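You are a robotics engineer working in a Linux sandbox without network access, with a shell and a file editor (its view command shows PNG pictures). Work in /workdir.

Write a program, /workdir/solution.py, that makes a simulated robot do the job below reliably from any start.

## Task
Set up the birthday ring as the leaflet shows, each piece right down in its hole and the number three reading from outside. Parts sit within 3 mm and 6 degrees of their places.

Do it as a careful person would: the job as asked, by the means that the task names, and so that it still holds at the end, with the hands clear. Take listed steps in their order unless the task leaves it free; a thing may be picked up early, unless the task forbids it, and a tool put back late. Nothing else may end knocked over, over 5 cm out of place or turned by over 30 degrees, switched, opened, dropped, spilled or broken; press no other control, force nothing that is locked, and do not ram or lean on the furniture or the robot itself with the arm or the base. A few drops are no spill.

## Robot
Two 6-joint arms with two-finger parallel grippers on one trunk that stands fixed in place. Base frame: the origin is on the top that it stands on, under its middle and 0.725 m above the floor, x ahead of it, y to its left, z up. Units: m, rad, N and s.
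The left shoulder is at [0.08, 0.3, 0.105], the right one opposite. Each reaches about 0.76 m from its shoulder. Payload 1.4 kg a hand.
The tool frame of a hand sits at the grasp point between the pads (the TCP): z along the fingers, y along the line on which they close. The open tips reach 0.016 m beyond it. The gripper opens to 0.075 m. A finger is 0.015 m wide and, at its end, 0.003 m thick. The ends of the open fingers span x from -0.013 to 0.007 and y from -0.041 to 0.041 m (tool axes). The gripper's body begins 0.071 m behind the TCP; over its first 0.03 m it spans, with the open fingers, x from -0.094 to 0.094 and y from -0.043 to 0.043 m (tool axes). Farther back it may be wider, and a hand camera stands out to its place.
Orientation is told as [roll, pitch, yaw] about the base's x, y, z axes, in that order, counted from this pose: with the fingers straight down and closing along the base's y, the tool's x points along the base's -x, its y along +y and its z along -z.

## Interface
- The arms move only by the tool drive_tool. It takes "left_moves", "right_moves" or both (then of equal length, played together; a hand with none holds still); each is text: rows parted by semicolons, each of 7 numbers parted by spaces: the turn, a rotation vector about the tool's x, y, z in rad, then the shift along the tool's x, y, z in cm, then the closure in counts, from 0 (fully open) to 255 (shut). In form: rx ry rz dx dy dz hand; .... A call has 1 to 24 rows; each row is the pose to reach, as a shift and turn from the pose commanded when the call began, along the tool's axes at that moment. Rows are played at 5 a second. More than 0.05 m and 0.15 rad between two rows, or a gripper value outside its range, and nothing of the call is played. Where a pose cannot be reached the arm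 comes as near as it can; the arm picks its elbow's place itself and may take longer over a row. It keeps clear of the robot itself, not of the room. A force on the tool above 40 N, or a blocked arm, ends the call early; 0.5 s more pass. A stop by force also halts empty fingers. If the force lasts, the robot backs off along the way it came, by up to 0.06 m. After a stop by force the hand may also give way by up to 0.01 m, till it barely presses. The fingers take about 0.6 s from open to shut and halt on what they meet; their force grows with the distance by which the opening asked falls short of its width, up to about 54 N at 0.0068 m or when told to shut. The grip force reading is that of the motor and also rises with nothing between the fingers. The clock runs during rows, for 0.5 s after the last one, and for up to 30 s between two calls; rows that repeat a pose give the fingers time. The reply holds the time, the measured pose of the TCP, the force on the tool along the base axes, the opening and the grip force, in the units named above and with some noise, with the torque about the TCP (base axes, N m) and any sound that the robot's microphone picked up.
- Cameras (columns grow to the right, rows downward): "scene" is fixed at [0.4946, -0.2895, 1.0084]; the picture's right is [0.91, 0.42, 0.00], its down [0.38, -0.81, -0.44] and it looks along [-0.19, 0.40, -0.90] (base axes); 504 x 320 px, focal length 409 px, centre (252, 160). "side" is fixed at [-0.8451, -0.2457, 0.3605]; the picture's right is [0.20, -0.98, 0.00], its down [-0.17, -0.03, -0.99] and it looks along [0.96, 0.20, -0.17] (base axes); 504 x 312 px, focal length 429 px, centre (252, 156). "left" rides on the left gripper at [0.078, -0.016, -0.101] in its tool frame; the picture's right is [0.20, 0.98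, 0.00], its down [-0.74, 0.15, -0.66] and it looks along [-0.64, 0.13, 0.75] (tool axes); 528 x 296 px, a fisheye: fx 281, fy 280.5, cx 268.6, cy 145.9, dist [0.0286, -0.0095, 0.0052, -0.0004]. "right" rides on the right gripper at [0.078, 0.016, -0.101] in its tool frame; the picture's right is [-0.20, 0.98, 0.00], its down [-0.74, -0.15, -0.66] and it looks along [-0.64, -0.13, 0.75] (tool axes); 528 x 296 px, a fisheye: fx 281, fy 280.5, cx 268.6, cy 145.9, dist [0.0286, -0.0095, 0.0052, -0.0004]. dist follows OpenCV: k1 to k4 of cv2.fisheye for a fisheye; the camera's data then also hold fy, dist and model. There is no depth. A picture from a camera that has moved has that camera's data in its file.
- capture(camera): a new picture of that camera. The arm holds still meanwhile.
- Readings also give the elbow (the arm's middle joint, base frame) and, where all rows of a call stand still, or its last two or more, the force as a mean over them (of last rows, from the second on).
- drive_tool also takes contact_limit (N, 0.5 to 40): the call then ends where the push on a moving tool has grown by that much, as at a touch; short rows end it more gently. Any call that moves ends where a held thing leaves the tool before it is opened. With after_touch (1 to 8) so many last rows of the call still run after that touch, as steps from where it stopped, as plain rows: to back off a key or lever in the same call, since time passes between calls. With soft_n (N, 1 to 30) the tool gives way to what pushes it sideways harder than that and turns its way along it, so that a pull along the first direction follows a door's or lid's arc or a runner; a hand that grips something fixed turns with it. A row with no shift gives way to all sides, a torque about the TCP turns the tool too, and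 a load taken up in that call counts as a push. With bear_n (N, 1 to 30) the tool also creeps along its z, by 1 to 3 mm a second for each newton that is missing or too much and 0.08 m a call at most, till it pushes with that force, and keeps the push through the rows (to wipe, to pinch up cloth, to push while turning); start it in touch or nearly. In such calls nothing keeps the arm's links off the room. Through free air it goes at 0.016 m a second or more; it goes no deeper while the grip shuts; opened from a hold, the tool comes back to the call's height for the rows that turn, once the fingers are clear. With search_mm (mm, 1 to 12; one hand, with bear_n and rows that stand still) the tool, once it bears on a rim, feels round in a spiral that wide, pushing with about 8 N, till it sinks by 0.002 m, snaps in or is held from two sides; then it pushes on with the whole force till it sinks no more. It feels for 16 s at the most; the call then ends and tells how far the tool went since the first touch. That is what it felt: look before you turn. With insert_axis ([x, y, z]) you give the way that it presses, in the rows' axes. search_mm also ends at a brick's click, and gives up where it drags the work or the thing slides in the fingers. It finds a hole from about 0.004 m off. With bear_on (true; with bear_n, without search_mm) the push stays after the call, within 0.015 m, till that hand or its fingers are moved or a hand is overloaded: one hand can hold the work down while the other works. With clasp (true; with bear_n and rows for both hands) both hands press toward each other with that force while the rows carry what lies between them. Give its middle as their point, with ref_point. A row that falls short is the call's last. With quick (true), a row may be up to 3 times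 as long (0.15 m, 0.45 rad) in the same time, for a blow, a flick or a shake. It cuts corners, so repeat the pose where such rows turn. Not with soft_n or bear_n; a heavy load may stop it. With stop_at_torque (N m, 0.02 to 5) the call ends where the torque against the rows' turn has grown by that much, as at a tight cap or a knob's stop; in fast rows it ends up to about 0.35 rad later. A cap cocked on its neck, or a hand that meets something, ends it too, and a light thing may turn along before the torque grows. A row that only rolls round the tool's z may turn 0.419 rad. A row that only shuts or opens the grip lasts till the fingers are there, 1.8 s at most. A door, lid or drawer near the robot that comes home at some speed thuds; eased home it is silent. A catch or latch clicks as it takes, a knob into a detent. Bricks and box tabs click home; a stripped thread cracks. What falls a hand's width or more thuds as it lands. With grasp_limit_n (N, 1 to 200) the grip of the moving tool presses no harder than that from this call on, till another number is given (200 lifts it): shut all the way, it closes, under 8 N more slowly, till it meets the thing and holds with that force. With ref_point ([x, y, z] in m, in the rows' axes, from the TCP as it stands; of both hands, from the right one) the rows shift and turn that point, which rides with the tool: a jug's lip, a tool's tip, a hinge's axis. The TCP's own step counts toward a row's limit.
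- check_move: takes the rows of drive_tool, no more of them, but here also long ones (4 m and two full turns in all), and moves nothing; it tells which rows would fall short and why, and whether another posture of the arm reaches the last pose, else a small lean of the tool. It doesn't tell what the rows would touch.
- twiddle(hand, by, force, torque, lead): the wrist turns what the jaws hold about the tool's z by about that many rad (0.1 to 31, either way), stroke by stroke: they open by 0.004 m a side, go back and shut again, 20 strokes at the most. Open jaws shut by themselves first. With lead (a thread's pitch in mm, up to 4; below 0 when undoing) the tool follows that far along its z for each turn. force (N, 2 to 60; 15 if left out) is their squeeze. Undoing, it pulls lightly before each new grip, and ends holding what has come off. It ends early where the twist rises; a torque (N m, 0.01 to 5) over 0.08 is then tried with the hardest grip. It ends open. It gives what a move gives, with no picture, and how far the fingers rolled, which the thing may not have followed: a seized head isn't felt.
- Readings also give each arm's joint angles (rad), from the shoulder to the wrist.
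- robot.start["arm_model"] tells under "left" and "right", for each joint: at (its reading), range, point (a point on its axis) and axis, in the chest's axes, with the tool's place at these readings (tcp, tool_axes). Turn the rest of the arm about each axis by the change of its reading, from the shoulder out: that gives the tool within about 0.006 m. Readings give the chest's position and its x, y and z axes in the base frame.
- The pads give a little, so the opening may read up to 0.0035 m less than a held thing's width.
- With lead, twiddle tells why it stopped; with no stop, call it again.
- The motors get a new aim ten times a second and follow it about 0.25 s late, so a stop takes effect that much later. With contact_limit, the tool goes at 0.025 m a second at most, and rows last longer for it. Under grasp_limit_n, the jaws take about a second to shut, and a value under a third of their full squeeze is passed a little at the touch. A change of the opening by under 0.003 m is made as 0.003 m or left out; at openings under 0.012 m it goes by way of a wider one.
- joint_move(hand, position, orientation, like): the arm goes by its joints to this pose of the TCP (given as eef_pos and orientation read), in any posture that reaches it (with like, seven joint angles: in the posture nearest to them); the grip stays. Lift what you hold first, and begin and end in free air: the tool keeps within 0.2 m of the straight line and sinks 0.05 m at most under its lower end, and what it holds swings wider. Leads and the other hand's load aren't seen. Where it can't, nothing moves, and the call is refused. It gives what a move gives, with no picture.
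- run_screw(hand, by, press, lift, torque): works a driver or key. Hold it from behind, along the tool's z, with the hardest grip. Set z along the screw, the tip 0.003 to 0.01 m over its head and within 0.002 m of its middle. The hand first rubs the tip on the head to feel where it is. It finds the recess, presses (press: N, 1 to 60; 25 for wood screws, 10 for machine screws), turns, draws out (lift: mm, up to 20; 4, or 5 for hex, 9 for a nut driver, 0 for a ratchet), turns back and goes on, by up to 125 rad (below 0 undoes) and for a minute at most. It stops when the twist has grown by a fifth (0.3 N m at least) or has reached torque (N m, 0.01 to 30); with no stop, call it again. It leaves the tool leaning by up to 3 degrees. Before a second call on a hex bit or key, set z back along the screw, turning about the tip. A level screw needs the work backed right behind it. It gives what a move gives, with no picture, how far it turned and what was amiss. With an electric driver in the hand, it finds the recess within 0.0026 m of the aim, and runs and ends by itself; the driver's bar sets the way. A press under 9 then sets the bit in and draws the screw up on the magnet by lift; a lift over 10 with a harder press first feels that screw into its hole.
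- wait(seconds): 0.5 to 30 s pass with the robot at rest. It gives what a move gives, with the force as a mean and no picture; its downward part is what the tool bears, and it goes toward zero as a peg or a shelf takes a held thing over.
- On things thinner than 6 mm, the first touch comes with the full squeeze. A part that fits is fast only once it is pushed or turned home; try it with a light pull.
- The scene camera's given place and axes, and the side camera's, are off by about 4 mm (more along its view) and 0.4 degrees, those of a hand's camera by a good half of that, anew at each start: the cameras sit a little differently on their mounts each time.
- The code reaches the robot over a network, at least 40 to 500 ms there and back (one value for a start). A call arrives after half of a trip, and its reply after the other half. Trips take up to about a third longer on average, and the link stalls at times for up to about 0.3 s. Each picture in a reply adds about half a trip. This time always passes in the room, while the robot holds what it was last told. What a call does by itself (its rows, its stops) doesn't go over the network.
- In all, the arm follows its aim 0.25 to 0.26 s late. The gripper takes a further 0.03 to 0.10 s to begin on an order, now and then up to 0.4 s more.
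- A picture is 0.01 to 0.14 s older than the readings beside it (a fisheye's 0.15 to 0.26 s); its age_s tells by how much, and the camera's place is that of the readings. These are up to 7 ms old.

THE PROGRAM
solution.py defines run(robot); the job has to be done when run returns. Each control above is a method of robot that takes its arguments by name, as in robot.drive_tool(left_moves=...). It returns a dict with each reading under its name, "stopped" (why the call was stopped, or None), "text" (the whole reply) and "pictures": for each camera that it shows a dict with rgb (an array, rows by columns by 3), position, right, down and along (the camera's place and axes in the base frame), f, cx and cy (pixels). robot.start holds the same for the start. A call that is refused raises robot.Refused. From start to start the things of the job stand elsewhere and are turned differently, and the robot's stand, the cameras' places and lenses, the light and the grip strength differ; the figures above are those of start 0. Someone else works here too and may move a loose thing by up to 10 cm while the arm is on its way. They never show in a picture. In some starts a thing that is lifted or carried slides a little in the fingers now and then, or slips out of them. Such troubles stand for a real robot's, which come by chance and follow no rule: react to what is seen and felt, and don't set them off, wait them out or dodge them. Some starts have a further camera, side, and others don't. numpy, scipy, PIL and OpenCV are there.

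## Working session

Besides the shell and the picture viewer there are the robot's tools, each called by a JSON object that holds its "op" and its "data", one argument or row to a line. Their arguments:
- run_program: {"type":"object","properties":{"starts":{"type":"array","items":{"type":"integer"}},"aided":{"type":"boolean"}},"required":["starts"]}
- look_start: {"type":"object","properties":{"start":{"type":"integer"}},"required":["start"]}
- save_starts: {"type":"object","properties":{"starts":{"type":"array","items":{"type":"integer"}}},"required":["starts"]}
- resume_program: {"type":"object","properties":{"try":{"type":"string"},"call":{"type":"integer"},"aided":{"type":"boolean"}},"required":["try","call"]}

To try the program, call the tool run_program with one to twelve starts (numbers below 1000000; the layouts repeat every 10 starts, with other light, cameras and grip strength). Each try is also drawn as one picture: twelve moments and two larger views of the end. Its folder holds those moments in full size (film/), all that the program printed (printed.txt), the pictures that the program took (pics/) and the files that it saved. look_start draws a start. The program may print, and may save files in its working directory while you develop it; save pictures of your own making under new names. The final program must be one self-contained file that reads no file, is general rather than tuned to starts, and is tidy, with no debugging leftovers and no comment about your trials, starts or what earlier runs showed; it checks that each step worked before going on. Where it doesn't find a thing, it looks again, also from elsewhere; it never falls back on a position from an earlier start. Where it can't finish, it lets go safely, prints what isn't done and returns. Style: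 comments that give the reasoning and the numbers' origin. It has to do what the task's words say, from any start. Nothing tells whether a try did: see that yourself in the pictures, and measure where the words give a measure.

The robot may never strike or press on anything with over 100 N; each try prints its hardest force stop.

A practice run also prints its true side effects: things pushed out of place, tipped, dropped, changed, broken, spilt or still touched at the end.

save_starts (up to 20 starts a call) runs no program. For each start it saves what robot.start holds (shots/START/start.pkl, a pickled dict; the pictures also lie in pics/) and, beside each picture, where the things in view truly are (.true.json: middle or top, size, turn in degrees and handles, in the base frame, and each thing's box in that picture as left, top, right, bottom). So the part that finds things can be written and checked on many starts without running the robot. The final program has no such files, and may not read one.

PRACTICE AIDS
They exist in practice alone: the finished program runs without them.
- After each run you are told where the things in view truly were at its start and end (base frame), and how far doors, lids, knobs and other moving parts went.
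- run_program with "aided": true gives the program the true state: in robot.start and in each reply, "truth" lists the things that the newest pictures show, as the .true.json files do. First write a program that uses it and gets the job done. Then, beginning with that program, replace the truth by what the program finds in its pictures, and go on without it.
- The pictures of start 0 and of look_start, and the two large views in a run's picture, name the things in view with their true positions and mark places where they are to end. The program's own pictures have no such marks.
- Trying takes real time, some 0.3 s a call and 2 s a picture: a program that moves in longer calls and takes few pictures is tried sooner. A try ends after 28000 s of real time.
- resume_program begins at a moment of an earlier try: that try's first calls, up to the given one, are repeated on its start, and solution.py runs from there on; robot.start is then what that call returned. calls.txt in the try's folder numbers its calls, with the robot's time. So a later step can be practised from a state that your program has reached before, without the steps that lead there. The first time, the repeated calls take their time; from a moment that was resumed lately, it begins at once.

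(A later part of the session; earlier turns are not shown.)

```bash
cd /workdir && cat src/00_doc.py src/10_base.py src/40_arm.py src/45_plan.py
```

```text
"""Sets up the birthday ring as its leaflet shows: three candle holders, the fir tree, the toadstool,
the number three, and the red, yellow and blue candles, in that order.

The pegs have 0.3 mm of play at most, while the arm's readings are millimetres and degrees off.
So the program works by sight and lets the soft arm do the rest:
- The scene camera finds the ring roughly. Sights of the ring with a hand's camera then tell the
  errors of that arm's joints.
- Each piece is found by its colour and measured by fitting its known outline to the picture's
  edges: before the grip, in the fingers, and in its hole.
- A piece goes in leaning. Its low edge is set in the hole and drawn against the wall, and then it
  is brought upright and pushed home.
- The readings and a picture have to agree that a step has worked before the next one begins.

Poses are 4 x 4 matrices in the base frame unless other axes are named; units are m and rad.
"""
from itertools import product

import cv2
import numpy as np
from scipy.spatial import ConvexHull, cKDTree
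from scipy.spatial.transform import Rotation

UP = np.array([0.0, 0.0, 1.0])
deg = np.radians


class Trouble(Exception):
    """A step did not work; the text says what was seen or felt."""


class OutOfReach(Trouble):
    """The arm could not follow a move, but has touched nothing."""


# ---------------------------------------------------------------- geometry

def rot(vector):
    return cv2.Rodrigues(np.asarray(vector, float))[0]


def rotvec(matrix):
    return Rotation.from_matrix(matrix).as_rotvec()


def unit(v):
    return v / np.maximum(np.linalg.norm(v, axis=-1, keepdims=True), 1e-12)


def wrap(angle, period=2 * np.pi):
    return (angle + period / 2) % period - period / 2


def heading(angle):
    return np.array([np.cos(angle), np.sin(angle), 0.0])


def bearing(v):
    return np.arctan2(v[1], v[0])


def frame(position, axes=np.eye(3)):
    pose = np.eye(4)
    pose[:3, :3], pose[:3, 3] = axes, position
    return pose


def inv(pose):
    return frame(-pose[:3, :3].T @ pose[:3, 3], pose[:3, :3].T)


def apply(pose, points):
    return points @ pose[:3, :3].T + pose[:3, 3]


def each(poses, points):
    """The points at each of many poses."""
    return points @ poses[:, :3, :3].transpose(0, 2, 1) + poses[:, None, :3, 3]


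def nudge(step):
    """A small motion from its six numbers: the shift, then the turn."""
    return frame(step[:3], rot(step[3:]))


def gap(start, end):
    """The six numbers that lead from one pose to another, in the first one's axes."""
    between = inv(start) @ end
    return np.r_[between[:3, 3], rotvec(between[:3, :3])]


def shifted(pose, by):
    return frame(by) @ pose


def upright(position, yaw=0.0):
    return frame(position, rot(yaw * UP))


FINGERS_DOWN = np.diag([-1.0, 1.0, -1.0])


def hand_pose(position, yaw, tilt):
    """Fingers down and swung forward by tilt; forward is yaw, the camera is behind."""
    return frame(position, rot(yaw * UP) @ rot([0, -tilt, 0]) @ FINGERS_DOWN)


def forward(hand):
    """The yaw of a hand's pose."""
    return bearing(np.cross(hand[:3, 1], UP))


# ---------------------------------------------------------------- pictures

class View:
    """One picture with its lens and the best known pose of its camera."""

    def __init__(self, picture):
        self.lens = picture
        axes = np.array([picture["right"], picture["down"], picture["along"]]).T
        self.pose = frame(picture["position"], Rotation.from_matrix(axes).as_matrix())
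        self.rgb = np.ascontiguousarray(picture["rgb"])
        self.height, self.width = self.rgb.shape[:2]
        # A lens blurs light, not grey values: edges keep their place only in linear light.
        self.light = cv2.GaussianBlur((self.rgb / np.float32(255)) ** 2.2, (0, 0), 0.6)
        self.tints = tint_maps(self.rgb)
        self.free = np.ones((self.height, self.width), bool)     # not hidden by the hand
        self.fisheye = picture.get("model") == "fisheye"
        self.focal = np.array([picture["f"], picture.get("fy", picture["f"])])
        self.centre = np.array([picture["cx"], picture["cy"]]) - 0.5

    def bend(self, angle):
        k, square = self.lens["dist"], angle * angle
        return angle * (1 + square * (k[0] + square * (k[1] + square * (k[2] + square * k[3]))))

    def pixel(self, local):
        """Pixels of points given in the camera's own axes."""
        if self.fisheye:
            radius = np.maximum(np.hypot(local[..., 0], local[..., 1]), 1e-9)
            scale = self.bend(np.minimum(np.arctan2(radius, local[..., 2]), 1.6)) / radius
        else:
            scale = 1 / np.maximum(local[..., 2], 1e-3)
        return local[..., :2] * scale[..., None] * self.focal + self.centre

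    def project(self, points):
        return self.pixel(apply(inv(self.pose), points))

    def on_level(self, pixels, height):
        """Where the rays through these pixels meet a level plane."""
        flat = (np.asarray(pixels, float) - self.centre) / self.focal
        if self.fisheye:
            radius = np.maximum(np.linalg.norm(flat, axis=-1, keepdims=True), 1e-9)
            angle = radius.copy()
            for _ in range(4):
                angle += radius - self.bend(angle)
            ray = np.concatenate([flat / radius * np.sin(angle), np.cos(angle)], -1)
        else:
            ray = np.concatenate([flat, np.ones_like(flat[..., :1])], -1)
        ray = ray @ self.pose[:3, :3].T
        eye = self.pose[:3, 3]
        return eye + ray * (height - eye[2]) / np.minimum(ray[..., 2:], -1e-3)

    def shows(self, pixels, free=None):
        column, row = np.round(pixels[..., 0]).astype(int), np.round(pixels[..., 1]).astype(int)
        inside = (column > 1) & (column < self.width - 2) & (row > 1) & (row < self.height - 2)
        free = self.free if free is None else free
        return inside & free[row.clip(0, self.height - 1), column.clip(0, self.width - 1)]


def sample(image, pixels):
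    """Bilinear values of a picture at a two-dimensional array of pixels."""
    return cv2.remap(image, pixels.astype(np.float32), None, cv2.INTER_LINEAR,
                     borderMode=cv2.BORDER_REPLICATE)


def hull_mask(view, pixel_sets, grow=0):
    """The pixels that the convex hulls of these point sets cover."""
    mask = np.zeros((view.height, view.width), np.uint8)
    for pixels in pixel_sets:
        hull = cv2.convexHull(np.round(pixels.clip(-2000, 2000) * 16).astype(np.int32))
        cv2.fillConvexPoly(mask, hull, 1, shift=4)
    if grow:
        mask = cv2.dilate(mask, cv2.getStructuringElement(cv2.MORPH_ELLIPSE, (2 * grow + 1,) * 2))
    return mask > 0


def profiles(view, pixels, normals, reach):
    """Colours across an outline, at half-pixel steps from inside to outside."""
    steps = np.arange(-reach - 1.5, reach + 1.51, 0.5)
    line = pixels[:, None] + steps[None, :, None] * normals[:, None]
    along = np.c_[-normals[:, 1], normals[:, 0]][:, None] * 0.7
    return steps, sum(sample(view.light, line + k * along) for k in (-1, 0, 1)) / 3


def peak(steps, strength, rank=None):
    """Place (to a fraction of a step) and height of each row's best local maximum."""
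    middle = strength[:, 1:-1]
    is_peak = (middle >= strength[:, :-2]) & (middle >= strength[:, 2:])
    rank = middle if rank is None else rank[:, 1:-1]
    best = np.argmax(np.where(is_peak, rank, -np.inf), axis=1)
    rows = np.arange(len(best))
    a, b, c = (strength[rows, best + k] for k in range(3))
    fraction = np.clip(0.5 * (a - c) / np.minimum(a - 2 * b + c, -1e-9), -1, 1)
    return steps[best + 1] + 0.5 * fraction, np.where(is_peak[rows, best], b, 0.0)


# Edge errors run along an outline together, so an edge point counts as this uncertain (px),
# about three times its own scatter.
EDGE_NOISE = 0.6


def fit_to_edges(view, pose, points, edges, normals, prior, stiffness, tolerance):
    """Move a body's pose (camera axes) till its outline points lie on the edges found.

    The prior pose pulls with the given 6 x 6 information. Gives the pose, what the edges
    alone tell about it (information) and the remaining distances in pixels.
    """
    def distances(at):
        return np.sum((view.pixel(apply(at, points)) - edges) * normals, axis=1)

    information = np.zeros((6, 6))
    for _ in range(4):
        miss = distances(pose)
        slope = np.array([distances(pose @ nudge(1e-5 * e)) - miss for e in np.eye(6)]).T / 1e-5
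        weight = 1 / (1 + (miss / tolerance) ** 2) / max(EDGE_NOISE, tolerance) ** 2
        information = slope.T @ (slope * weight[:, None])
        pull = slope.T @ (weight * miss) + stiffness @ gap(prior, pose)
        pose = pose @ nudge(-np.linalg.solve(information + stiffness, pull))
    return pose, information, distances(pose)


def spread(*sigmas):
    """Information matrix of independent uncertainties."""
    return np.diag(1 / np.array(sigmas, float) ** 2)


def about(point, information):
    """The same information, where it was meant for shifts of this point and turns about it."""
    lever = np.eye(6)
    lever[:3, 3:] = -np.cross(np.eye(3), point)
    return lever.T @ information @ lever


# ---------------------------------------------------------------- an arm

JOINTS = [0, 1, 3, 4, 5, 6]          # the third entry of the seven is a dummy
FULL_OPENING = 0.075
ROWS_PER_CALL = 24


def closure_for(opening):
    return int(round(255 * (1 - min(opening, FULL_OPENING) / FULL_OPENING)))


class Chain:
    """Kinematics from robot.start["arm_model"]."""

    def __init__(self, model, chest):
        self.home = np.array(model["at"])[JOINTS]
        self.low, self.high = np.array(model["range"])[JOINTS].T
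        self.points = np.array(model["point"])[JOINTS] + chest
        self.axes = unit(np.array(model["axis"])[JOINTS])
        self.tool = frame(np.array(model["tcp"]) + chest,
                          Rotation.from_matrix(np.array(model["tool_axes"]).T).as_matrix())

    def forward(self, angles):
        """The tool's pose, and a point on each joint with its axis."""
        moved, points, axes = np.eye(4), [], []
        for point, axis, turn in zip(self.points, self.axes, angles - self.home):
            points.append(apply(moved, point))
            axes.append(moved[:3, :3] @ axis)
            turned = rot(axis * turn)
            moved = moved @ frame(point - turned @ point, turned)
        return moved @ self.tool, np.array(points), np.array(axes)

    def solve(self, goal, angles=None, margin=0.0):
        """Joint angles for a tool pose, that far from their limits, or None."""
        if angles is None:
            angles = self.home.copy()
            turn = bearing(goal[:3, 3] - self.points[0]) - bearing(self.points[5] - self.points[0])
            angles[0] += self.axes[0, 2] * wrap(turn)
        for _ in range(30):
            pose, points, axes = self.forward(angles)
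            error = np.r_[goal[:3, 3] - pose[:3, 3],
                          0.3 * cv2.Rodrigues(goal[:3, :3] @ pose[:3, :3].T)[0].ravel()]
            if np.linalg.norm(error) < 2e-5:
                return angles
            slope = np.vstack([np.cross(axes, pose[:3, 3] - points).T, 0.3 * axes.T])
            step = np.linalg.solve(slope.T @ slope + 2e-5 * np.eye(6), slope.T @ error)
            step *= min(1.0, 0.5 / np.abs(step).max())
            angles = np.clip(angles + step, self.low + margin, self.high - margin)
        return None


class Arm:
    """Moves a hand by true poses. The readings are off by the joints' zeros and their sag; these
    are learnt from every sight of the ring, which lies level on the table."""

    # Expected sizes: six joint zeros (rad), sag of shoulder, elbow and wrist (rad per m of
    # overhang), and a shift (m) and turn (rad) of the hand for what these leave over.
    ERROR_SIZES = np.r_[deg([0.5, 1, 1, 2, 2, 2.5]), [0.03] * 3, [0.002] * 3, [deg(0.3)] * 3]

    def __init__(self, robot, side):
        self.robot, self.side = robot, side
        self.reply = robot.start
        self.chain = Chain(robot.start["arm_model"][side], np.array(robot.start["chest position"]))
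        self.base = self.chain.points[0] * [1, 1, 0]
        self.command = self.read_pose()
        self.closure, self.lead = 0, None
        self.errors = np.zeros(len(self.ERROR_SIZES))
        self.sights = []
        self.read_mount = self.mount = inv(self.command) @ View(robot.start["pictures"][side]).pose

    def reading(self, name):
        return np.array(self.reply[f"{self.side}_{name}"])

    def read_pose(self):
        axes = Rotation.from_euler("xyz", self.reading("orientation")).as_matrix() @ FINGERS_DOWN
        return frame(self.reading("eef_pos"), axes)

    def angles(self):
        return self.reading("joint angles")[JOINTS]

    def opening(self):
        return float(self.reading("gripper_width"))

    def correction(self, angles, errors=None):
        """From the tool's pose as read to its true pose, in the tool's axes."""
        errors = self.errors if errors is None else errors
        pose, points, axes = self.chain.forward(angles)
        overhang = np.cross(points[5] - points[1:4], -UP) @ axes[1]
        true_angles = angles + errors[:6] + np.r_[0, errors[6:9] * overhang, 0, 0]
        return inv(pose) @ self.chain.forward(true_angles)[0] @ nudge(errors[9:])

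    def find_mount(self, view):
        """The camera's true pose in the tool's axes, from where it sees the fingers."""
        tool, _, share = fit_shape(view, fingers(self.opening()), "dark", inv(self.read_mount),
                                   spread(*[0.002] * 3, *[deg(0.3)] * 3), ~rail_mask(view, self.read_mount))
        if share > 0.6:
            self.mount = inv(tool)

    def is_calibrated(self):
        return len(self.sights) >= 4

    def pose(self):
        return self.read_pose() @ self.correction(self.angles())

    def as_read(self, pose):
        """What the readings will show when the tool truly has this pose."""
        angles = self.chain.solve(pose, self.angles())
        return pose @ inv(self.correction(self.angles() if angles is None else angles))

    def learn(self, view, ring_in_camera, information, placing):
        """Add a sight of the ring and fit the errors anew. Sights with the same placing number
        saw the ring in the same place. Gives the ring's pose."""
        # Play in the gears, which the motors don't see, is about 0.8 mm and 0.2 degrees.
        noise = np.linalg.inv(information + spread(*[0.1] * 6)) + np.diag(np.r_[[8e-4] * 3, [deg(0.2)] * 3] ** 2)
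        weight = np.linalg.cholesky(np.linalg.inv(noise)).T
        self.sights.append((view.read_tool, view.angles, ring_in_camera, weight, placing))
        del self.sights[3:-21]          # the first ones are the most varied; the last ones fit best

        def seen(sight, errors):
            return sight[0] @ self.correction(sight[1], errors) @ self.mount @ sight[2]

        count = len(self.errors)
        places = {}
        for sight in self.sights:
            ring = seen(sight, self.errors)
            places[sight[4]] = np.r_[ring[:2, 3], bearing(ring[:, 0])]
        order = list(places)

        def misses(values):
            parts = [values[:count] / self.ERROR_SIZES]
            for sight in self.sights:
                x, y, yaw = values[count + 3 * order.index(sight[4]):][:3]
                parts.append(sight[3] @ gap(upright([x, y, 0], yaw), seen(sight, values[:count])))
            return np.concatenate(parts)

        values = np.concatenate([self.errors] + list(places.values()))
        miss = misses(values)
        slope = np.array([misses(values + 1e-5 * e) - miss for e in np.eye(len(values))]).T / 1e-5
        for _ in range(3):
            values = values - np.linalg.lstsq(slope, miss, rcond=None)[0]
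            miss = misses(values)
        self.errors = values[:count]
        view.pose = view.read_tool @ self.correction(view.angles) @ self.mount
        x, y, yaw = values[count + 3 * order.index(placing):][:3]
        return upright([x, y, 0], yaw)

    def look(self):
        view = View(self.robot.capture(camera=self.side)["pictures"][self.side])
        if self.mount is self.read_mount:
            self.find_mount(view)
        view.read_tool, view.angles = view.pose @ inv(self.read_mount), self.angles()
        view.pose = view.read_tool @ self.correction(view.angles) @ self.mount
        view.free = ~hand_mask(view, self.mount, self.opening())
        return view

    def play(self, commands, closure=None):
        """Send poses (as read) to the drive. Raises Trouble if the arm is stopped or can't follow."""
        self.closure = self.closure if closure is None else closure
        shortfalls = 0
        while commands:
            rows = [row for start, end in zip([self.command] + commands, commands) for row in self.line(start, end, 1)]
            part, commands = rows[:ROWS_PER_CALL], rows[ROWS_PER_CALL:]
            steps = [gap(self.command, pose) for pose in part]
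            text = "; ".join("%.5f %.5f %.5f %.4f %.4f %.4f %d" % (*s[3:], *100 * s[:3], self.closure) for s in steps)
            self.reply = self.robot.drive_tool(**{self.side + "_moves": text})
            note("heard", self.reply["text"]) if "ound" in self.reply["text"] or "heard" in self.reply["text"] else None
            read, fell_short = self.read_pose(), "out of reach" in self.reply["text"]
            # After a stop or a row that falls short, the drive counts on from where the tool is.
            self.command = read if self.reply["stopped"] or fell_short else part[-1]
            shortfalls += fell_short
            if self.reply["stopped"]:
                raise Trouble(f"the arm was stopped: {self.reply['stopped']}")
            if shortfalls > 3:
                raise OutOfReach("the arm can't get there")
            if fell_short:          # leave out the row that it could not reach, and cut that corner
                note("short", [l for l in self.reply["text"].split("\n") if "reach" in l])
                nearest = np.argmin([np.linalg.norm(gap(read, row) * [1, 1, 1, 0.3, 0.3, 0.3]) for row in part])
                commands = part[nearest + 2:] + commands

    def line(self, start, end, speed):
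        """Rows along a straight line, at a share of the 0.05 m and 0.15 rad that a row may have."""
        step = gap(start, end)
        rows = max(np.linalg.norm(step[:3]) / 0.048, np.linalg.norm(step[3:]) / 0.14) / speed
        rows = max(1, int(np.ceil(rows)))
        return [start @ nudge(step * k / rows) for k in range(1, rows + 1)]

    def move(self, *poses, speed=0.8, rest=1, closure=None):
        """Go through true poses, and hold the last one for so many rows."""
        commands = [self.command]
        for pose in poses:
            commands += self.line(commands[-1], self.as_read(pose), speed)
        self.play(commands[1:] + commands[-1:] * rest, closure)

    def take_lead(self):
        """Note how far the command is ahead of the tool, which weight and friction hold back."""
        read = self.read_pose()
        self.lead = self.command[:3, 3] - read[:3, 3], frame([0, 0, 0], read[:3, :3].T @ self.command[:3, :3])

    def trace(self, poses):
        """One row for each true pose, with the lead last noted."""
        self.play([shifted(self.as_read(pose) @ self.lead[1], self.lead[0]) for pose in poses])

    def follow(self, goal, speed=0.1):
        """Go on from where the tool truly is."""
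        self.take_lead()
        self.trace(self.line(self.pose(), goal, speed) + [goal])

    def grip(self, opening):
        """Three rows give the fingers the 0.6 s that they need."""
        self.play([self.command] * 3, closure_for(opening))

    def radial(self, position):
        return bearing(position[:3] - self.base)

    def distance(self, position):
        return np.linalg.norm((position[:3] - self.base)[:2])

    def reaches(self, pose):
        """With 1 cm to spare for what the camera will find, and 4 degrees in every joint."""
        spare = 0.01 * (heading(self.radial(pose[:3, 3])) + UP)
        return all(self.chain.solve(self.as_read(at), margin=deg(4)) is not None for at in (pose, shifted(pose, spare)))

    def within_reach(self, pose):
        """The pose with the fingers swung outward and the hand turned toward its arm's line, as
        little as will do: the first eases the wrist's pitch, the second its roll."""
        radial = self.radial(pose[:3, 3])
        outward, back = np.cross(heading(radial), UP), -np.sign(wrap(forward(pose) - radial)) * UP
        easings = product(deg(np.r_[0:61:5]), deg([0, 10, 20, 35, 50]))
        for swing, turn in sorted(easings, key=lambda easing: easing[0] + 2 * easing[1]):
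            eased = frame(pose[:3, 3], rot(swing * outward) @ rot(turn * back) @ pose[:3, :3])
            if self.reaches(eased):
                return eased
        return pose

    def route(self, goal, height):
        """Poses that lead up, round the arm's foot at this height, and down to the goal."""
        ends = []
        for pose in (self.pose(), goal):
            top = self.within_reach(shifted(pose, max(0.0, height - pose[2, 3]) * UP))
            angle = self.radial(top[:3, 3])
            ends.append((angle, upright(-rot(-angle * UP) @ self.base, -angle) @ top))
        (first_angle, first), (last_angle, last) = ends
        # The wrist can't roll through the far side, so the hand's own turn goes by way of radial.
        first_yaw, last_yaw = forward(first), forward(last)
        first_axes, last_axes = rot(-first_yaw * UP) @ first[:3, :3], rot(-last_yaw * UP) @ last[:3, :3]
        count = 1 + int(max(abs(last_angle - first_angle), abs(last_yaw - first_yaw)) / deg(12))
        poses = []
        for share in np.linspace(0, 1, count + 1):
            axes = (rot((first_yaw + share * (last_yaw - first_yaw)) * UP) @ first_axes
                    @ rot(share * rotvec(first_axes.T @ last_axes)))
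            local = frame(first[:3, 3] + share * (last[:3, 3] - first[:3, 3]), axes)
            swung = upright(self.base, first_angle + share * (last_angle - first_angle))
            poses.append(self.within_reach(swung @ local))
        return poses + [self.within_reach(goal @ nudge(gap(goal, poses[-1]) / 2)), goal]

    def skin(self, opening):
        """Points all over the hand (tool axes): fingers, body and camera."""
        body = box((-94, 40), (-45, 45), (-71, -130))
        camera = apply(self.mount, box((-18, 18), (-18, 18), (-32, 2)))
        return np.vstack([skin(fingers(opening).parts), skin([body, camera], 0.01)])


# ---------------------------------------------------------------- choosing how to reach

# The robot's mast stands on the base frame's origin; each arm has a foot of its own.
MAST = skin([turned((52, 0), (52, 50), (38, 90)), turned((22, 90), (22, 400))], 0.01)
ARM_FOOT = skin([turned((55, 0), (55, 300))], 0.01)
TURNS = deg(np.r_[-110:111:10])          # of the hand from radial; the wrist rolls 118 degrees each way
# A foot that leans so much dips its low edge into the hole from 2 mm off the middle, where an
# upright one would stand on the rim.
LEAN = deg(13)


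def grasp(kind, tilt):
    """The tool in the frame of an upright piece, forward along its x. The fingers pinch with
    their last few millimetres; their heels pass the axis by only 1.5 mm, so the camera sees it."""
    hand = hand_pose([0, 0, 0], 0, tilt)
    return shifted(hand, [-0.0015, 0, kind.tip] - apply(hand, HEEL))


def crowding(arm, hand, poses, target, obstacles):
    """A cost that grows as the hand at these poses, or its camera's line of sight to the target,
    comes near other things; zero with 15 mm to spare."""
    points = np.vstack([apply(pose, hand) for pose in poses])
    eyes = np.array([(pose @ arm.mount)[:3, 3] for pose in poses])
    sight = target + np.linspace(0.1, 1, 25)[:, None] * (eyes[0] - target)
    near_hand, near_sight = (min(0.015, obstacles.query(at, distance_upper_bound=0.015)[0].min())
                             for at in (points, sight))
    # A strongly tilted hand brings its camera, 25 mm in radius, down toward the ring and the trays.
    near_hand = min(near_hand, eyes[:, 2].min() - 0.025 - RING_TOP)
    return ((0.015 - near_hand) / 0.003) ** 3 + ((0.015 - near_sight) / 0.005) ** 2


def best(arm, options):
    """Of (cost, poses, choice), the cheapest that the arm reaches: (cost, choice), or None."""
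    for cost, poses, choice in sorted(options, key=lambda option: option[0]):
        if all(arm.reaches(pose) for pose in poses):
            return cost, choice
    return None


def awkward(arm, pose):
    """A mild liking for a hand that points along its arm."""
    return (wrap(forward(pose) - arm.radial(pose[:3, 3])) / deg(50)) ** 2


def viewpoint(arm, hand, place, obstacles, turn=0.0, tilt=deg(15)):
    """A pose, as like the wished one as may be, from which the hand camera sees a place on the
    table clear of the fingers: 27 degrees off the tool's axis, where their tips lie at 34."""
    options = []
    for turned_by, tilted, height in product(TURNS[1::2], deg([0, 5, 15, 25, 35]), (0.15, 0.18)):
        yaw = arm.radial(place) + turned_by
        pose = hand_pose(height * UP, yaw, tilted)
        eye = (pose @ arm.mount)[:3, 3]
        pose = shifted(pose, (place - eye) * [1, 1, 0] - eye[2] * np.tan(tilted + deg(27)) * heading(yaw))
        cost = ((turned_by - turn) / deg(30)) ** 2 + ((tilted - tilt) / deg(12)) ** 2 + 10 * height
        near = min(0.035, obstacles.query(apply(pose, hand), distance_upper_bound=0.035)[0].min())
        options.append((cost + ((0.035 - near) / 0.006) ** 3, [pose], pose))
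    found = best(arm, [option for option in options if option[0] < 40])
    return None if found is None else found[1]


def plan_pick(arm, kind, piece, tilt, obstacles, yaws, twist=0.0):
    """(cost, the hand's yaw) for taking hold of an upright piece, and twisting it if need be."""
    hand, options = arm.skin(kind.opening), []
    place = piece[:3, 3]
    for yaw in yaws:
        poses = [upright(place + rise * UP, yaw + turn) @ grasp(kind, tilt)
                 for rise, turn in ((0, 0), (0.025, 0), (0, twist), (0.035, 0))]
        cost = crowding(arm, hand, poses[:3], place + 0.015 * UP, obstacles)
        options.append((cost + awkward(arm, poses[0]), poses, yaw))
    return best(arm, options)


def leaning(mouth, spin, offset, angle=0.0):
    """A piece's pose with its foot at an offset from a mouth, leaning so that the foot's high
    side is toward the mouth's x, and spun about its own axis."""
    return mouth @ frame(offset, rot([0, -angle, 0]) @ rot(spin * UP))


def plan_place(arm, kind, held, hole, obstacles):
    """(cost, (the mouth's turn from the hole's frame, the piece's spin)) for a held piece. It leans
    toward the camera or away from it. The three is to face out of the ring; where the wrist can't
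    roll so far, it goes in askew and is turned with a new grip."""
    hand, options = arm.skin(kind.width + 0.02), []
    place = hole[:3, 3]
    ahead = forward(inv(held))
    if kind.is_round:
        facings = [(arm.radial(place) + turn - ahead - bearing(hole[:, 0]), 0) for turn in TURNS]
    else:
        facings = [(np.pi / 2 + deg(askew), 2 * abs(askew)) for askew in (0, 25, -25, 45, -45, 65, -65)]
    for (facing, cost), side in product(facings, (0, np.pi)):
        turn, spin = facing + ahead + side, -ahead - side
        poses = [leaning(hole @ upright([0, 0, 0], turn), spin, height * UP, angle) @ inv(held)
                 for height, angle in ((0, LEAN), (-kind.depth, 0), (0.025, LEAN))]
        cost += crowding(arm, hand, poses[:2], place, obstacles) + awkward(arm, poses[1])
        # Beyond 35 degrees of tilt the camera sees the hole too flatly. Leaning the other way
        # also turns a piece back that a miss has turned in the fingers.
        cost += (max(0.0, np.arccos(-poses[0][2, 2]) - deg(35)) / deg(4)) ** 2
        options.append((cost, poses, (turn, spin)))
    return best(arm, options)
```

```bash
cd /workdir && sed -n 290,410p src/50_job.py
```

```text
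        table = self.table
        places = sorted((pose[:3, 3] for other, pose in table.loose if other is kind), key=self.arm.distance)
        yield from product(places, [0.0])
        for hidden in (False, True):
            if hidden:
                self.park(self.arm)
            view = self.scene()
            # The small pieces hardly show from afar, but they share a tray with two bright candles.
            for other in [kind] + [BLUE, RED] * (kind.is_candle or kind is HOLDERS):
                for _, pose in table.candidates(view, other)[:2]:
                    if all(apart(pose[:3, 3], place) > 0.04 for place in places):
                        places.append(pose[:3, 3])
                        yield pose[:3, 3], 0.0
        yield from product(places, deg([50, -50]))
        for distance, turn in product((0.42, 0.27), deg([0, 30, -30, 60, -60])):
            place = self.arm.base + distance * heading(self.arm.radial(table.ring[:3, 3]) + turn)
            if table.in_range(place):
                yield place, 0.0

    def find(self, kind):
        """Look with a hand's camera till it shows a piece of this kind; gives the nearest one."""
        for place, turn in self.places_to_search(kind):
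            self.use_arm(place, self.table.ring[:3, 3])
            if self.go_look(place, turn=turn):
                found = [pose for other, pose in self.table.take_stock(self.look()) if other is kind]
                if found:
                    return min(found, key=lambda pose: self.arm.distance(pose[:3, 3]))
        raise Trouble(f"no {kind.name} is to be seen")

    def find_front(self):
        """Number the holes from the front: that is the side from which the three reads in its rack."""
        table = self.table
        three = self.find(NUMBER)
        # Seen edge on, it could be taken for its mirror image: look at its face or its back.
        turn = wrap(bearing(three[:, 1]) - self.arm.radial(three[:3, 3]), np.pi)
        if abs(turn) > deg(50) and self.go_look(three[:3, 3], turn=turn):
            three = next((pose for kind, pose in table.take_stock(self.look()) if kind is NUMBER), three)
        holes = np.round(wrap(bearing(-three[:, 1]) - bearing(table.ring[:, 0])) / (np.pi / 3))
        table.ring = table.ring @ upright([0, 0, 0], holes * np.pi / 3)
        self.placing += 1

    # ---- taking a piece

    def hand_yaws(self, piece):
        """A round piece can be taken from any side; the three by its faces."""
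        if self.kind.is_round:
            return self.arm.radial(piece[:3, 3]) + TURNS
        return bearing(piece[:, 0]) + np.array([0, np.pi])

    def plan(self, piece):
        """The hand's yaw and tilt for taking a piece, such that it can also be put in its hole."""
        kind, mouth = self.kind, self.table.mouth(self.kind, self.hole)
        round_piece, round_hole = (self.table.obstacles(self.arm, but=pose[:3, 3]) for pose in (piece, mouth))
        yaws, plans = self.hand_yaws(piece), []
        for tilt, choice in product(deg(np.r_[10:41:5]), [yaws] if kind.is_round else yaws[:, None]):
            pick = plan_pick(self.arm, kind, piece, tilt, round_piece, choice)
            if pick:
                held = inv(upright(piece[:3, 3], pick[1]) @ grasp(kind, tilt)) @ piece
                place = plan_place(self.arm, kind, held, mouth, round_hole)
                if place:
                    plans.append((pick[0] + place[0] + ((tilt - deg(15)) / deg(7)) ** 2, pick[1], tilt))
        if not plans:
            raise Trouble(f"the {kind.name} or its hole is out of reach")
        note("plan", round(min(plans)[0], 1), np.degrees([wrap(min(plans)[1] - self.arm.radial(piece[:3, 3])), min(plans)[2]]))
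        return min(plans)[1:]

    def take_hold(self, shape, piece, yaw, tilt):
        """Come down on an upright piece in stages, looking at it anew from each, and grip it."""
        arm, kind = self.arm, self.kind
        piece = upright(piece[:3, 3], yaw if kind.is_round else bearing(piece[:, 0]))
        hand = upright([0, 0, 0], yaw - bearing(piece[:, 0])) @ grasp(kind, tilt)
        rise = max(0.04, kind.shape.height + 0.012 - kind.tip)
        self.travel(arm.within_reach(shifted(piece @ hand, rise * UP - 0.015 * heading(yaw))), kind.opening)
        for height in (0.022, 0, 0, 0, 0, None):
            view = self.look()
            free, guess = self.table.unhidden(view, self.table.loose, piece[:3, 3]), inv(view.pose) @ piece
            nearby = inv(view.pose) @ grid(piece, span(0.012, 0.001), span(0.012, 0.001))
            start = nearby[np.argmax(colour_cover(view, shape, kind.colour, nearby, free))] if height else None
            local, _, share = fit_shape(view, shape, kind.colour, guess, STANDING if height else SIGHTED, free, start)
            if share < 0.55:
                raise Trouble(f"the {kind.name} is no longer where it was")
            seen = view.pose @ local
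            if kind.is_round:
                seen = seen @ upright([0, 0, 0], yaw - bearing(seen[:, 0]))
            piece = upright(seen[:3, 3], bearing(seen[:, 0]))
            off = gap(piece @ hand, arm.pose())
            note("pick", kind.name, share, piece[:3, 3] * 1e3, off[:3] * 1e3, np.degrees(off[3:]))
            # The fingers pinch with their last few millimetres, so they have to be within about two.
            if np.all(np.abs(off[:3]) < [0.002, 0.0018, 0.0017]) or height is None:
                break
            if height:
                arm.move(shifted(piece @ hand, (height + 0.01) * UP), speed=0.3)
            if np.linalg.norm(off[:3]) > 0.01:
                arm.follow(shifted(piece @ hand, (height + 0.005) * UP))
                arm.follow(shifted(piece @ hand, height * UP))
            else:
                self.steer(frame(piece[:3, 3], (piece @ hand)[:3, :3]), inv(piece @ hand) @ piece, 0.001)
        held = inv(arm.pose()) @ seen
        arm.grip(0)
        width = arm.opening()
        if abs(width - kind.width) > 0.004:          # more than the pads' give of 3.5 mm
            arm.grip(kind.opening)
            raise Trouble(f"the grip on the {kind.name} reads {width:.4f} m")
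        held[1, 3] -= apply(held, kind.tip * UP)[1]          # the fingers have centred it
        self.table.loose = [entry for entry in self.table.loose if apart(entry[1][:3, 3], piece[:3, 3]) > 0.02]
        self.held = held

    def steer(self, goal, carried, within):
        """Bring a frame that rides with the tool to the goal's origin, within so much along the
        goal's axes. Each move ends some tenths of a millimetre off, by chance, so small steps go
        on till one ends well."""
        for count in range(16):
            error = -(inv(goal) @ self.arm.pose() @ carried)[:3, 3]
            if np.all(np.abs(error) < np.multiply(within, 1 + count / 16)):
                break
            if np.linalg.norm(error) > 0.012 - 0.0005 * count:
                raise Trouble("something holds the hand back")
            self.arm.play([shifted(self.arm.command, goal[:3, :3] @ (0.6 * error).clip(-0.0008, 0.0008))])
        note("steer", count, -error * 1e3)

    def draw_out(self):
```

```bash
cd /workdir && cat src/26_kinds.py src/25_shapes.py src/30_hand.py src/27_fit.py; cat dev/hook3.py dev/exp.py dev/tools.py
```

```text
# Measured like the shapes (m): how high the feet stand in the trays, and how deep they sit in a
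# hole of the ring, in a holder's cup and in a tray's rack.
TRAY_FLOOR = 0.005
HOLE_DEPTH, CUP_DEPTH, RACK_DEPTH = 0.014, 0.0235, 0.0135


class Kind:
    """A sort of piece and how it is taken: tip is the fingertips' height above its foot, width
    what the grip then reads, opening that of the approach, and waiting what shows of it in its tray."""

    def __init__(self, name, shape, colour, tip, width, opening, waiting=None):
        self.name, self.shape, self.colour = name, shape, colour
        self.tip, self.width, self.opening = tip, width, opening
        self.is_candle, self.is_round = shape is CANDLE, shape is not THREE
        self.depth = CUP_DEPTH if self.is_candle else HOLE_DEPTH
        self.waiting, self.seated = waiting or shape.sunk(RACK_DEPTH), shape.sunk(self.depth + 0.0015)
        # Glare takes the colour off most of a brass holder; the others match half and more.
        self.least_match = 0.2 if shape is HOLDER else 0.5
        self.skin = skin(shape.parts)
        self.foot_radius = 0.0062 if self.is_candle else 0.0082


# Each is pinched as low as its seat and its shape allow: the nearer the grip is to the foot, the
# less the hand's error of angle moves the foot, and the less a push can turn it in the fingers.
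HOLDERS = Kind("candle holder", HOLDER, "yellow", 0.021, 0.0152, 0.045, HOLDER)
FIR = Kind("fir tree", TREE, "green", 0.0317, 0.0274, 0.055)
MUSHROOM = Kind("toadstool", TOADSTOOL, "red", 0.0367, 0.034, 0.055)
NUMBER = Kind("number three", THREE, "purple", 0.0347, 0.0096, 0.04)
RED, YELLOW, BLUE = (Kind(colour + " candle", CANDLE, colour, 0.0307, 0.011, 0.04, RACKED_CANDLE)
                     for colour in ("red", "yellow", "blue"))

# The leaflet's steps in their order, each with its hole. Hole 0 is the front one.
STEPS = [(HOLDERS, 1), (HOLDERS, 3), (HOLDERS, 5), (FIR, 2), (MUSHROOM, 4), (NUMBER, 0),
         (RED, 1), (YELLOW, 3), (BLUE, 5)]


# ---------------------------------------------------------------- the pieces
# Shapes measured from close pictures (mm). A piece's frame has its origin in the middle of its
# foot and z along its axis. Each is a union of convex parts.

def turned(*profile):
    """A convex part from (radius, height) pairs."""
    return np.vstack([radius * circle(40) + height * UP for radius, height in profile]) / 1000


def bent_rod(middle, bend, first, last, radius):
    """Convex stretches of a round rod bent in the x-z plane, between two angles (degrees)."""
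    section, rims = circle(20) * radius, []
    for angle in deg(np.linspace(first, last, 11)):
        outward = np.array([np.cos(angle), 0, np.sin(angle)])
        rims.append([middle[0], 0, middle[1]] + (bend + section[:, :1]) * outward + section[:, 1:2] * [0, 1, 0])
    return [np.vstack(pair) / 1000 for pair in zip(rims, rims[1:])]


def box(*limits):
    return np.array(list(product(*limits))) / 1000


def skin(parts, spacing=0.006):
    """Points all over the surfaces of convex parts."""
    found = []
    for part in parts:
        faces = ConvexHull(part).equations
        axes = [np.arange(low, high + spacing, spacing) for low, high in zip(part.min(axis=0), part.max(axis=0))]
        lattice = np.stack(np.meshgrid(*axes), axis=-1).reshape(-1, 3)
        outside = lattice @ faces[:, :3].T + faces[:, 3]
        nearest, outside = outside.argmax(axis=1), outside.max(axis=1)
        found.append((lattice - outside[:, None] * faces[nearest, :3])[np.abs(outside) < 0.6 * spacing])
    return np.vstack(found)


class Shape:
    """coloured: the parts in the piece's own colour; plain: the others; mouth: the rim of a dark
    opening; floor: the height below which it is hidden in a hole."""

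    def __init__(self, coloured, plain=(), mouth=None, floor=-1.0):
        self.parts = list(coloured) + list(plain)
        self.coloured = len(coloured)
        self.mouth, self.floor = mouth, floor
        # A few dozen points inside the coloured parts serve for quick tests of colour and of what is hidden.
        core = np.vstack([part.mean(axis=0) + share * (part - part.mean(axis=0))
                          for part in coloured for share in (0.85, 0.7, 0.35)])
        core = core[core[:, 2] > floor]
        self.core = core[np.linspace(0, len(core) - 1, 47).astype(int)]
        self.height = max(part[:, 2].max() for part in self.parts)

    def sunk(self, depth):
        return Shape(self.parts[:self.coloured], self.parts[self.coloured:], self.mouth, depth)

    def mask(self, view, pose, grow=0, coloured_only=False):
        parts = self.parts[:self.coloured] if coloured_only else self.parts
        return hull_mask(view, [view.pixel(apply(pose, part)) for part in parts], grow)

    def outline(self, view, pose, spacing=1.5):
        """Points of the silhouette (piece's axes), their pixels, outward normals in the picture
        and the part of each; -1 marks the rim of the dark mouth."""
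        parts = list(self.parts)
        if self.mouth is not None and inv(pose)[2, 3] > self.height + 0.03:
            parts.append(self.mouth)
        hulls, found = [], []
        for index, part in enumerate(parts):
            local = apply(pose, part)
            flat = (local[:, :2] / np.maximum(local[:, 2:], 0.01) * view.focal[0]).astype(np.float32)
            loop = cv2.convexHull(flat, returnPoints=False).ravel()
            loop = np.r_[loop, loop[0]]
            sides = np.diff(flat[loop], axis=0)
            run = np.r_[0, np.cumsum(np.linalg.norm(sides, axis=1))]
            at = np.arange(0.3, run[-1], spacing)
            side = np.searchsorted(run, at) - 1
            share = ((at - run[side]) / (run[side + 1] - run[side]))[:, None]
            first, second = part[loop[side]], part[loop[side + 1]]
            found.append((first + share * (second - first), unit(second - first),
                          flat[loop[side]] + share * sides[side], np.full(len(at), index)))
            outward = unit(np.c_[sides[:, 1], -sides[:, 0]])
            hulls.append((outward, np.sum(outward * flat[loop[:-1]], axis=1)))
        points, along, flat, owner = (np.concatenate(x) for x in zip(*found))
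        keep = points[:, 2] > self.floor
        for index, (outward, limit) in enumerate(hulls[:len(self.parts)]):
            keep &= (owner == index) | (owner == len(self.parts)) | ((flat @ outward.T - limit).max(axis=1) > -0.02)
        points, along, owner = points[keep], along[keep], owner[keep]
        pixels = view.pixel(apply(pose, points))
        along = unit(view.pixel(apply(pose, points + 1e-4 * along)) - pixels)
        return points, pixels, np.c_[along[:, 1], -along[:, 0]], np.where(owner == len(self.parts), -1, owner)


PEG = turned((8.2, 0), (8.2, 18))
HOLDER = Shape([turned((8.2, 0), (8.2, 15.7)), turned((16.1, 15.7), (16.1, 17.6)), turned((8.55, 17.6), (8.55, 28.6))],
               mouth=turned((6.35, 28.6)))
# In its rack a candle ends in a clear edge; without that only its tip would tell its height.
CANDLE, RACKED_CANDLE = (Shape([turned((6.2, low), (6.2, 84.4), (2.4, 92))]) for low in (0, 12.5))
TREE = Shape([turned((17.9, 17.6), (17.9, 27), (10.5, 34.7)), turned((14.4, 34.7), (14.4, 43.9), (6.7, 51.7)),
              turned((10.45, 51.7), (10.45, 60.8), (2.6, 68.6))], [PEG])
TOADSTOOL = Shape([turned((17.9, 42), (17.9, 50.2), (14.5, 57.1), (7.9, 61.8), (1, 63.1))],
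                  [PEG, turned((9.2, 18.4), (7.5, 42))])
# The three reads the right way from its -y side.
THREE = Shape(bent_rod((0, 34), 12.8, -157, 98, 5.1) + bent_rod((0, 58), 10.85, -100, 158, 5.1), [PEG])


# ---------------------------------------------------------------- the hand's own shape

FINGERTIP = np.array([0.0, 0.0, 0.016])
HEEL = np.array([0.005, 0.0, 0.016])          # the tip's back corner, the lowest point of a tilted hand
# Sections of a finger, measured from the hand cameras' pictures (mm, tool axes): z, front and
# back x, and inner and outer face from half the opening.
FINGER = [(16, -7.3, 5, 0.3, 3.3), (-11, -31, 5, 1, 8), (-58.5, -76, 5, 5.2, 28)]


def fingers(opening):
    parts = []
    for side in (1, -1):
        sections = [np.array([[x, side * (500 * opening + y), z] for x in (front, back) for y in (inner, outer)])
                    for z, front, back, inner, outer in FINGER]
        parts += [np.vstack(pair) / 1000 for pair in zip(sections, sections[1:])]
    return Shape(parts)


def rail_mask(view, mount):
    """What the fingers' rail hides along the picture's lower edge."""
    rail = np.array([[x, y, z] for x in (-0.09, 0.0) for y in span(0.075, 0.015) for z in (-0.056, -0.1)])
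    return hull_mask(view, [view.pixel(apply(inv(mount), rail))])


def hand_mask(view, mount, opening):
    return fingers(opening).mask(view, inv(mount), grow=3) | rail_mask(view, mount)


def fit_held(view, kind, guess, tool):
    """The pose of the piece in the fingers and the share of its outline on edges; guess and tool
    are poses in the camera's axes. The camera hardly tells a slide from a turn, so the piece
    counts as unmoved unless another pose suits the picture clearly better."""
    def fit(start, size):
        pinch = apply(inv(start) @ tool, FINGERTIP)
        stiffness = about(pinch, spread(*size * np.array([0.0013, 0.0007, 0.0013, deg(0.8), deg(0.8), deg(0.8)])))
        pose, _, share = fit_shape(view, kind.shape, kind.colour, start, stiffness, view.past_fingers, slide=6)
        count = view.shows(kind.shape.outline(view, pose)[1], view.past_fingers).sum()
        return count * (2 * share - 1), count, share, pose

    unmoved = fit(guess, 1)
    # Between two flat fingers a piece can only turn about the line of the pinch, or slide.
    pivots = [tool @ frame(FINGERTIP, rot([0, turn, 0])) @ frame(-FINGERTIP) @ inv(tool) for turn in deg(span(32, 8))]
    starts = [pivot @ guess @ frame(slide * UP) for pivot, slide in product(pivots, span(0.015, 0.005) - 0.005)]
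    moved = max((fit(start, 2) for start in starts), key=lambda entry: entry[0])
    note(" alt", unmoved[:3], moved[:3], gap(guess, moved[3])[:3] * 1e3, np.degrees(gap(guess, moved[3])[3:]))
    _, _, share, pose = moved if moved[0] > unmoved[0] + 0.25 * unmoved[1] else unmoved
    return pose, share


def tint_maps(rgb):
    """How much each pixel looks like each of the pieces' colours, from 0 to 1. The offsets lie
    just above what the pale wood reaches; yellow stands for brass too."""
    smooth = cv2.GaussianBlur(rgb.astype(np.float32), (0, 0), 0.6)
    top = smooth.max(axis=2)
    r, g, b = np.moveaxis(smooth, 2, 0) / (top + 12)
    maps = {"red": (r - np.maximum(g, b) - 0.3) / 0.3,
            "green": (g - np.maximum(r, b)) / 0.2,
            "blue": np.minimum(b - r, 3 * (g - r) + 0.1) / 0.4,
            "purple": (np.minimum(r, b) - g) / 0.2,
            "yellow": (np.minimum(r, g) - b - 0.25) / 0.35,
            "dark": (150 - top) / 80}
    return {name: value.clip(0, 1) for name, value in maps.items()}


def colour_cover(view, shape, colour, poses, free):
    """For each of many poses (camera axes), how much of the shape lies on its colour.
    What the hand hides counts as neither good nor bad."""
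    pixels = view.pixel(each(poses, shape.core))
    tint = np.pad(np.where(free, view.tints[colour], np.float32(0.25))[1:-1, 1:-1], 1)
    return sample(tint, pixels).mean(axis=1)


def grid(pose, *ranges):
    """Poses round a given one, shifted along the first two or three axes of the frame it is in."""
    steps = np.stack(np.meshgrid(*ranges), axis=-1).reshape(-1, len(ranges))
    poses = np.repeat(pose[None], len(steps), axis=0)
    poses[:, :len(ranges), 3] += steps
    return poses


def span(reach, step):
    count = int(round(reach / step))
    return step * np.arange(-count, count + 1)


def edge_strength(colours, tint, part, shape, lag):
    """How sharply the colour changes along lines that cross an outline outward, and how much
    that looks like the shape's own edge: there its colour ends. A mouth is dark inside."""
    change = (colours[:, lag:] - colours[:, :-lag]) / (colours[:, lag:] + colours[:, :-lag] + 0.1) * 2
    strength = np.where(part[:, None] < 0, change.mean(axis=2), np.sqrt(np.mean(change ** 2, axis=2)))
    fading = (tint[:, :-lag] - tint[:, lag:]) * (part[:, None] < shape.coloured)
    return strength, strength.clip(0, 0.7) * (0.25 + np.where(part[:, None] < 0, 0.5, fading).clip(-0.2))


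def slide_outline(view, shape, colour, pose, free, reach):
    """Outline points, and where they lie after the shift in the picture that suits best."""
    points, pixels, normals, part = shape.outline(view, pose, spacing=2.5)
    shifts = np.stack(np.meshgrid(span(reach, 1), span(reach, 1)), axis=-1).reshape(-1, 2)
    moved = pixels[:, None] + shifts
    sides = np.concatenate([moved - 1.3 * normals[:, None], moved + 1.3 * normals[:, None]], axis=1)
    _, rank = edge_strength(sample(view.light, sides), sample(view.tints[colour], sides), part, shape, len(shifts))
    score = np.where(view.shows(moved, free), rank, 0.1).mean(axis=0)
    return points, moved[:, np.argmax(score * (1 - 0.2 * np.sum(shifts ** 2, axis=1) / reach ** 2))], normals


def shape_edges(view, shape, colour, pose, free, reach, spacing=1.5):
    """Outline points in view, the edges found across them, their normals and whether each
    edge is clear."""
    points, pixels, normals, part = shape.outline(view, pose, spacing)
    seen = view.shows(pixels, free)
    if seen.sum() < 8:
        return points[:0], pixels[:0], normals[:0], seen[:0]
    points, pixels, normals, part = points[seen], pixels[seen], normals[seen], part[seen]
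    steps, colours = profiles(view, pixels, normals, reach)
    tint = sample(view.tints[colour], pixels[:, None] + steps[None, :, None] * normals[:, None])
    _, rank = edge_strength(colours, tint, part, shape, 4)
    # The place of an edge is that of the steepest change in light itself.
    change = (colours[:, 4:] - colours[:, :-4]) / (colours.mean(axis=1, keepdims=True) + 0.05)
    strength = np.where(part[:, None] < 0, change.mean(axis=2), np.sqrt(np.mean(change ** 2, axis=2)))
    offset, height = peak(steps[2:-2], strength, rank / (1 + (steps[2:-2] / reach) ** 2))
    edges = pixels + offset[:, None] * normals
    return points, edges, normals, (height > 0.12) & view.shows(edges, free)


def fit_shape(view, shape, colour, guess, stiffness, free, start=None, reaches=(4, 2.5, 2, 1.5), slide=10):
    """A shape's pose in the camera's axes, its information, and the share of the outline in
    view that lies on edges."""
    pose = guess if start is None else start
    if slide:
        pose = fit_to_edges(view, pose, *slide_outline(view, shape, colour, pose, free, slide), guess, stiffness, 4)[0]
    for reach in reaches:
        points, edges, normals, found = shape_edges(view, shape, colour, pose, free, reach)
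        if found.sum() < 8:
            return guess, np.zeros((6, 6)), 0.0
        pose, information, miss = fit_to_edges(view, pose, points[found], edges[found], normals[found],
                                               guess, stiffness, max(0.35, reach / 4))
    return pose, information, np.sum(np.abs(miss) < 0.8) / len(points)

# test: the first one or two tries of every piece are aimed badly
_J3=Job
class Job(_J3):
    rng=None
    def insert(self):
        self.rng=self.rng or np.random.default_rng(int(self.table.ring[0,3]*1e7))
        if getattr(self,'last',None)!=(self.kind,self.hole): self.bad=1+int(self.rng.random()<0.4)
        self.last=(self.kind,self.hole)
        _J3.insert(self)
    def hover(self,aim):
        if self.bad:
            self.bad-=1
            aim=np.array([[-1.8,0,0],[-1.8,0,0],[5,0,0],[0.8,3,0],[0.8,-3,0]][self.rng.integers(5)])/1000
            note('aim',aim*1e3)
        _J3.hover(self,aim)
import glob,re,sys
for f in sorted(glob.glob(f'runs/{sys.argv[1]}*/notes.txt')):
    print(f); row='';kind=''
    for l in open(f):
        w=l.split(); v=[float(x) for x in re.findall(r'-?\d+\.?\d*(?:e-?\d+)?',l)]
        if len(w)<2: continue
        m=re.match(r'\s*\d+ pick (\D+) ',l)
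        if m: kind=m.group(1).split()[-1][:4]
        if w[1]=='ring' and v[0]>40 and max(abs(v[2]),abs(v[3]))>5: row+=' RING %.0f %.0f %.0f'%(v[2],v[3],v[7])
        if w[1]=='held' and abs(v[6])>4: row+=' <piv %.0f>'%v[6]
        if w[1]=='place':
            if row: print(row)
            row='%4d %s t%2.0f/%2.0f'%(v[0],kind,v[-2],v[-1])
        if w[1]=='aim': row+=' A%4.1f %2.0f'%tuple(v[1:3])
        if w[1]=='pressed': row+=' P%4.1f %4.1f %4.1f'%tuple(v[1:4])
        if w[1]=='twisted' and row: row+='|%4.1f %4.1f %5.1f'%tuple(v[1:4])
        if w[1]=='seat' and row and ' S' not in row: row+=' S%.2f %.1f'%(v[1],v[4])
        if w[1] in('PRINT',): row+=' '+l.strip()[10:50]
    print(row)
import pickle, cv2, numpy as np, sys, glob
sys.path.insert(0,'/workdir/dev')
from mont import mont
for _f in sorted(glob.glob('/workdir/src/*.py')): exec(compile(open(_f).read(),_f,'exec'))
np.set_printoptions(precision=2,suppress=True,linewidth=170)
def bgr(p): return p['rgb'][...,::-1].copy()
def load(run,f='notes'): return pickle.load(open(f'/workdir/runs/{run}/{f}.pkl','rb'))
def big(view,k=3): return cv2.resize(view.rgb[...,::-1],None,fx=k,fy=k,interpolation=cv2.INTER_CUBIC)
def dots(im,uv,k=3,col=(255,255,0),r=0):
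    for u in np.asarray(uv).reshape(-1,2):
        if np.all(np.abs(u)<3000): cv2.circle(im,tuple(np.round((u+.5)*k-.5).astype(int).tolist()),r,col,-1)
def text(im,t,y=16): cv2.putText(im,str(t),(4,y),0,.55,(255,255,0),2)
def plot(series,title='',W=330,H=260,xl=None,yl=None,lines=False):
    im=np.full((H,W,3),255,np.uint8); X=np.concatenate([s[0] for s in series]); Y=np.concatenate([s[1] for s in series])
    xl=xl or (X.min(),X.max()+1e-9); yl=yl or (Y.min(),Y.max()+1e-9)
    P=lambda x,y:(int(30+(x-xl[0])/(xl[1]-xl[0])*(W-36)),int(H-18-(y-yl[0])/(yl[1]-yl[0])*(H-38)))
    def ticks(a,b):
        st=10**np.floor(np.log10((b-a)/2)); st*= 5 if (b-a)/st>12 else 2 if (b-a)/st>6 else 1; return np.arange(np.ceil(a/st),b/st)*st
    for t in ticks(*xl): cv2.line(im,P(t,yl[0]),P(t,yl[1]),(120,)*3 if t==0 else (220,)*3); cv2.putText(im,f'{t:g}',(P(t,0)[0]-6,H-4),0,.35,0)
    for t in ticks(*yl): cv2.line(im,P(xl[0],t),P(xl[1],t),(120,)*3 if t==0 else (220,)*3); cv2.putText(im,f'{t:g}',(0,P(0,t)[1]+3),0,.35,0)
    for s,c in zip(series,[(200,0,0),(0,0,220),(0,150,0),(200,0,200),(0,160,200),(0,0,0)]):
        for k,(x,y) in enumerate(zip(*s)):
            cv2.circle(im,P(x,y),2,c,-1)
            if lines and k: cv2.line(im,P(x,y),P(s[0][k-1],s[1][k-1]),c)
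    cv2.putText(im,title,(34,13),0,.45,0); return im
KINDS={k.name:k for k,_ in STEPS}
class Replay:
    def __init__(s,run):
        s.log=load(run,'log'); s.notes=load(run)
    def view(s,i):
        n=s.notes[i]; v=View(s.log[n['call']][2]['pictures'][n['side']]); v.pose=n['pose']; v.past_fingers=v.free=~hand_mask(v,n['mount'],n['opening'])
        if n['held'] is not None: v.free=v.free&~KINDS[n['kind']].shape.mask(v,inv(n['mount'])@n['held'],3)
        return v
    def job(s,i):
        class R: start=s.log[0][2]
        n=s.notes[i]; J=Job(R); J.arm=J.arms[n['side']=='right']; J.arm.mount=n['mount']; J.table.ring=n['ring']; J.table.leaflet=n.get('leaflet'); J.table.done=[(KINDS[k],h) for k,h in n['done']]
        J.table.loose=[(KINDS[k],p) for k,p in n['loose']]; J.held=n['held']; J.kind=KINDS.get(n['kind']); J.arm.reply=s.log[n['call']-1][2] if 'left_eef_pos' in s.log[n['call']-1][2] else J.arm.reply
        return J
    def show(s,idx,out='v/a.png',cols=3,k=1):
        ims=[]
        for i in idx:
            v=s.view(i); im=big(v,k); text(im,f"{i} {s.notes[i]['tag']}"); ims.append(im)
        mont(ims,out,cols)
def note(*a): print(*a)
```

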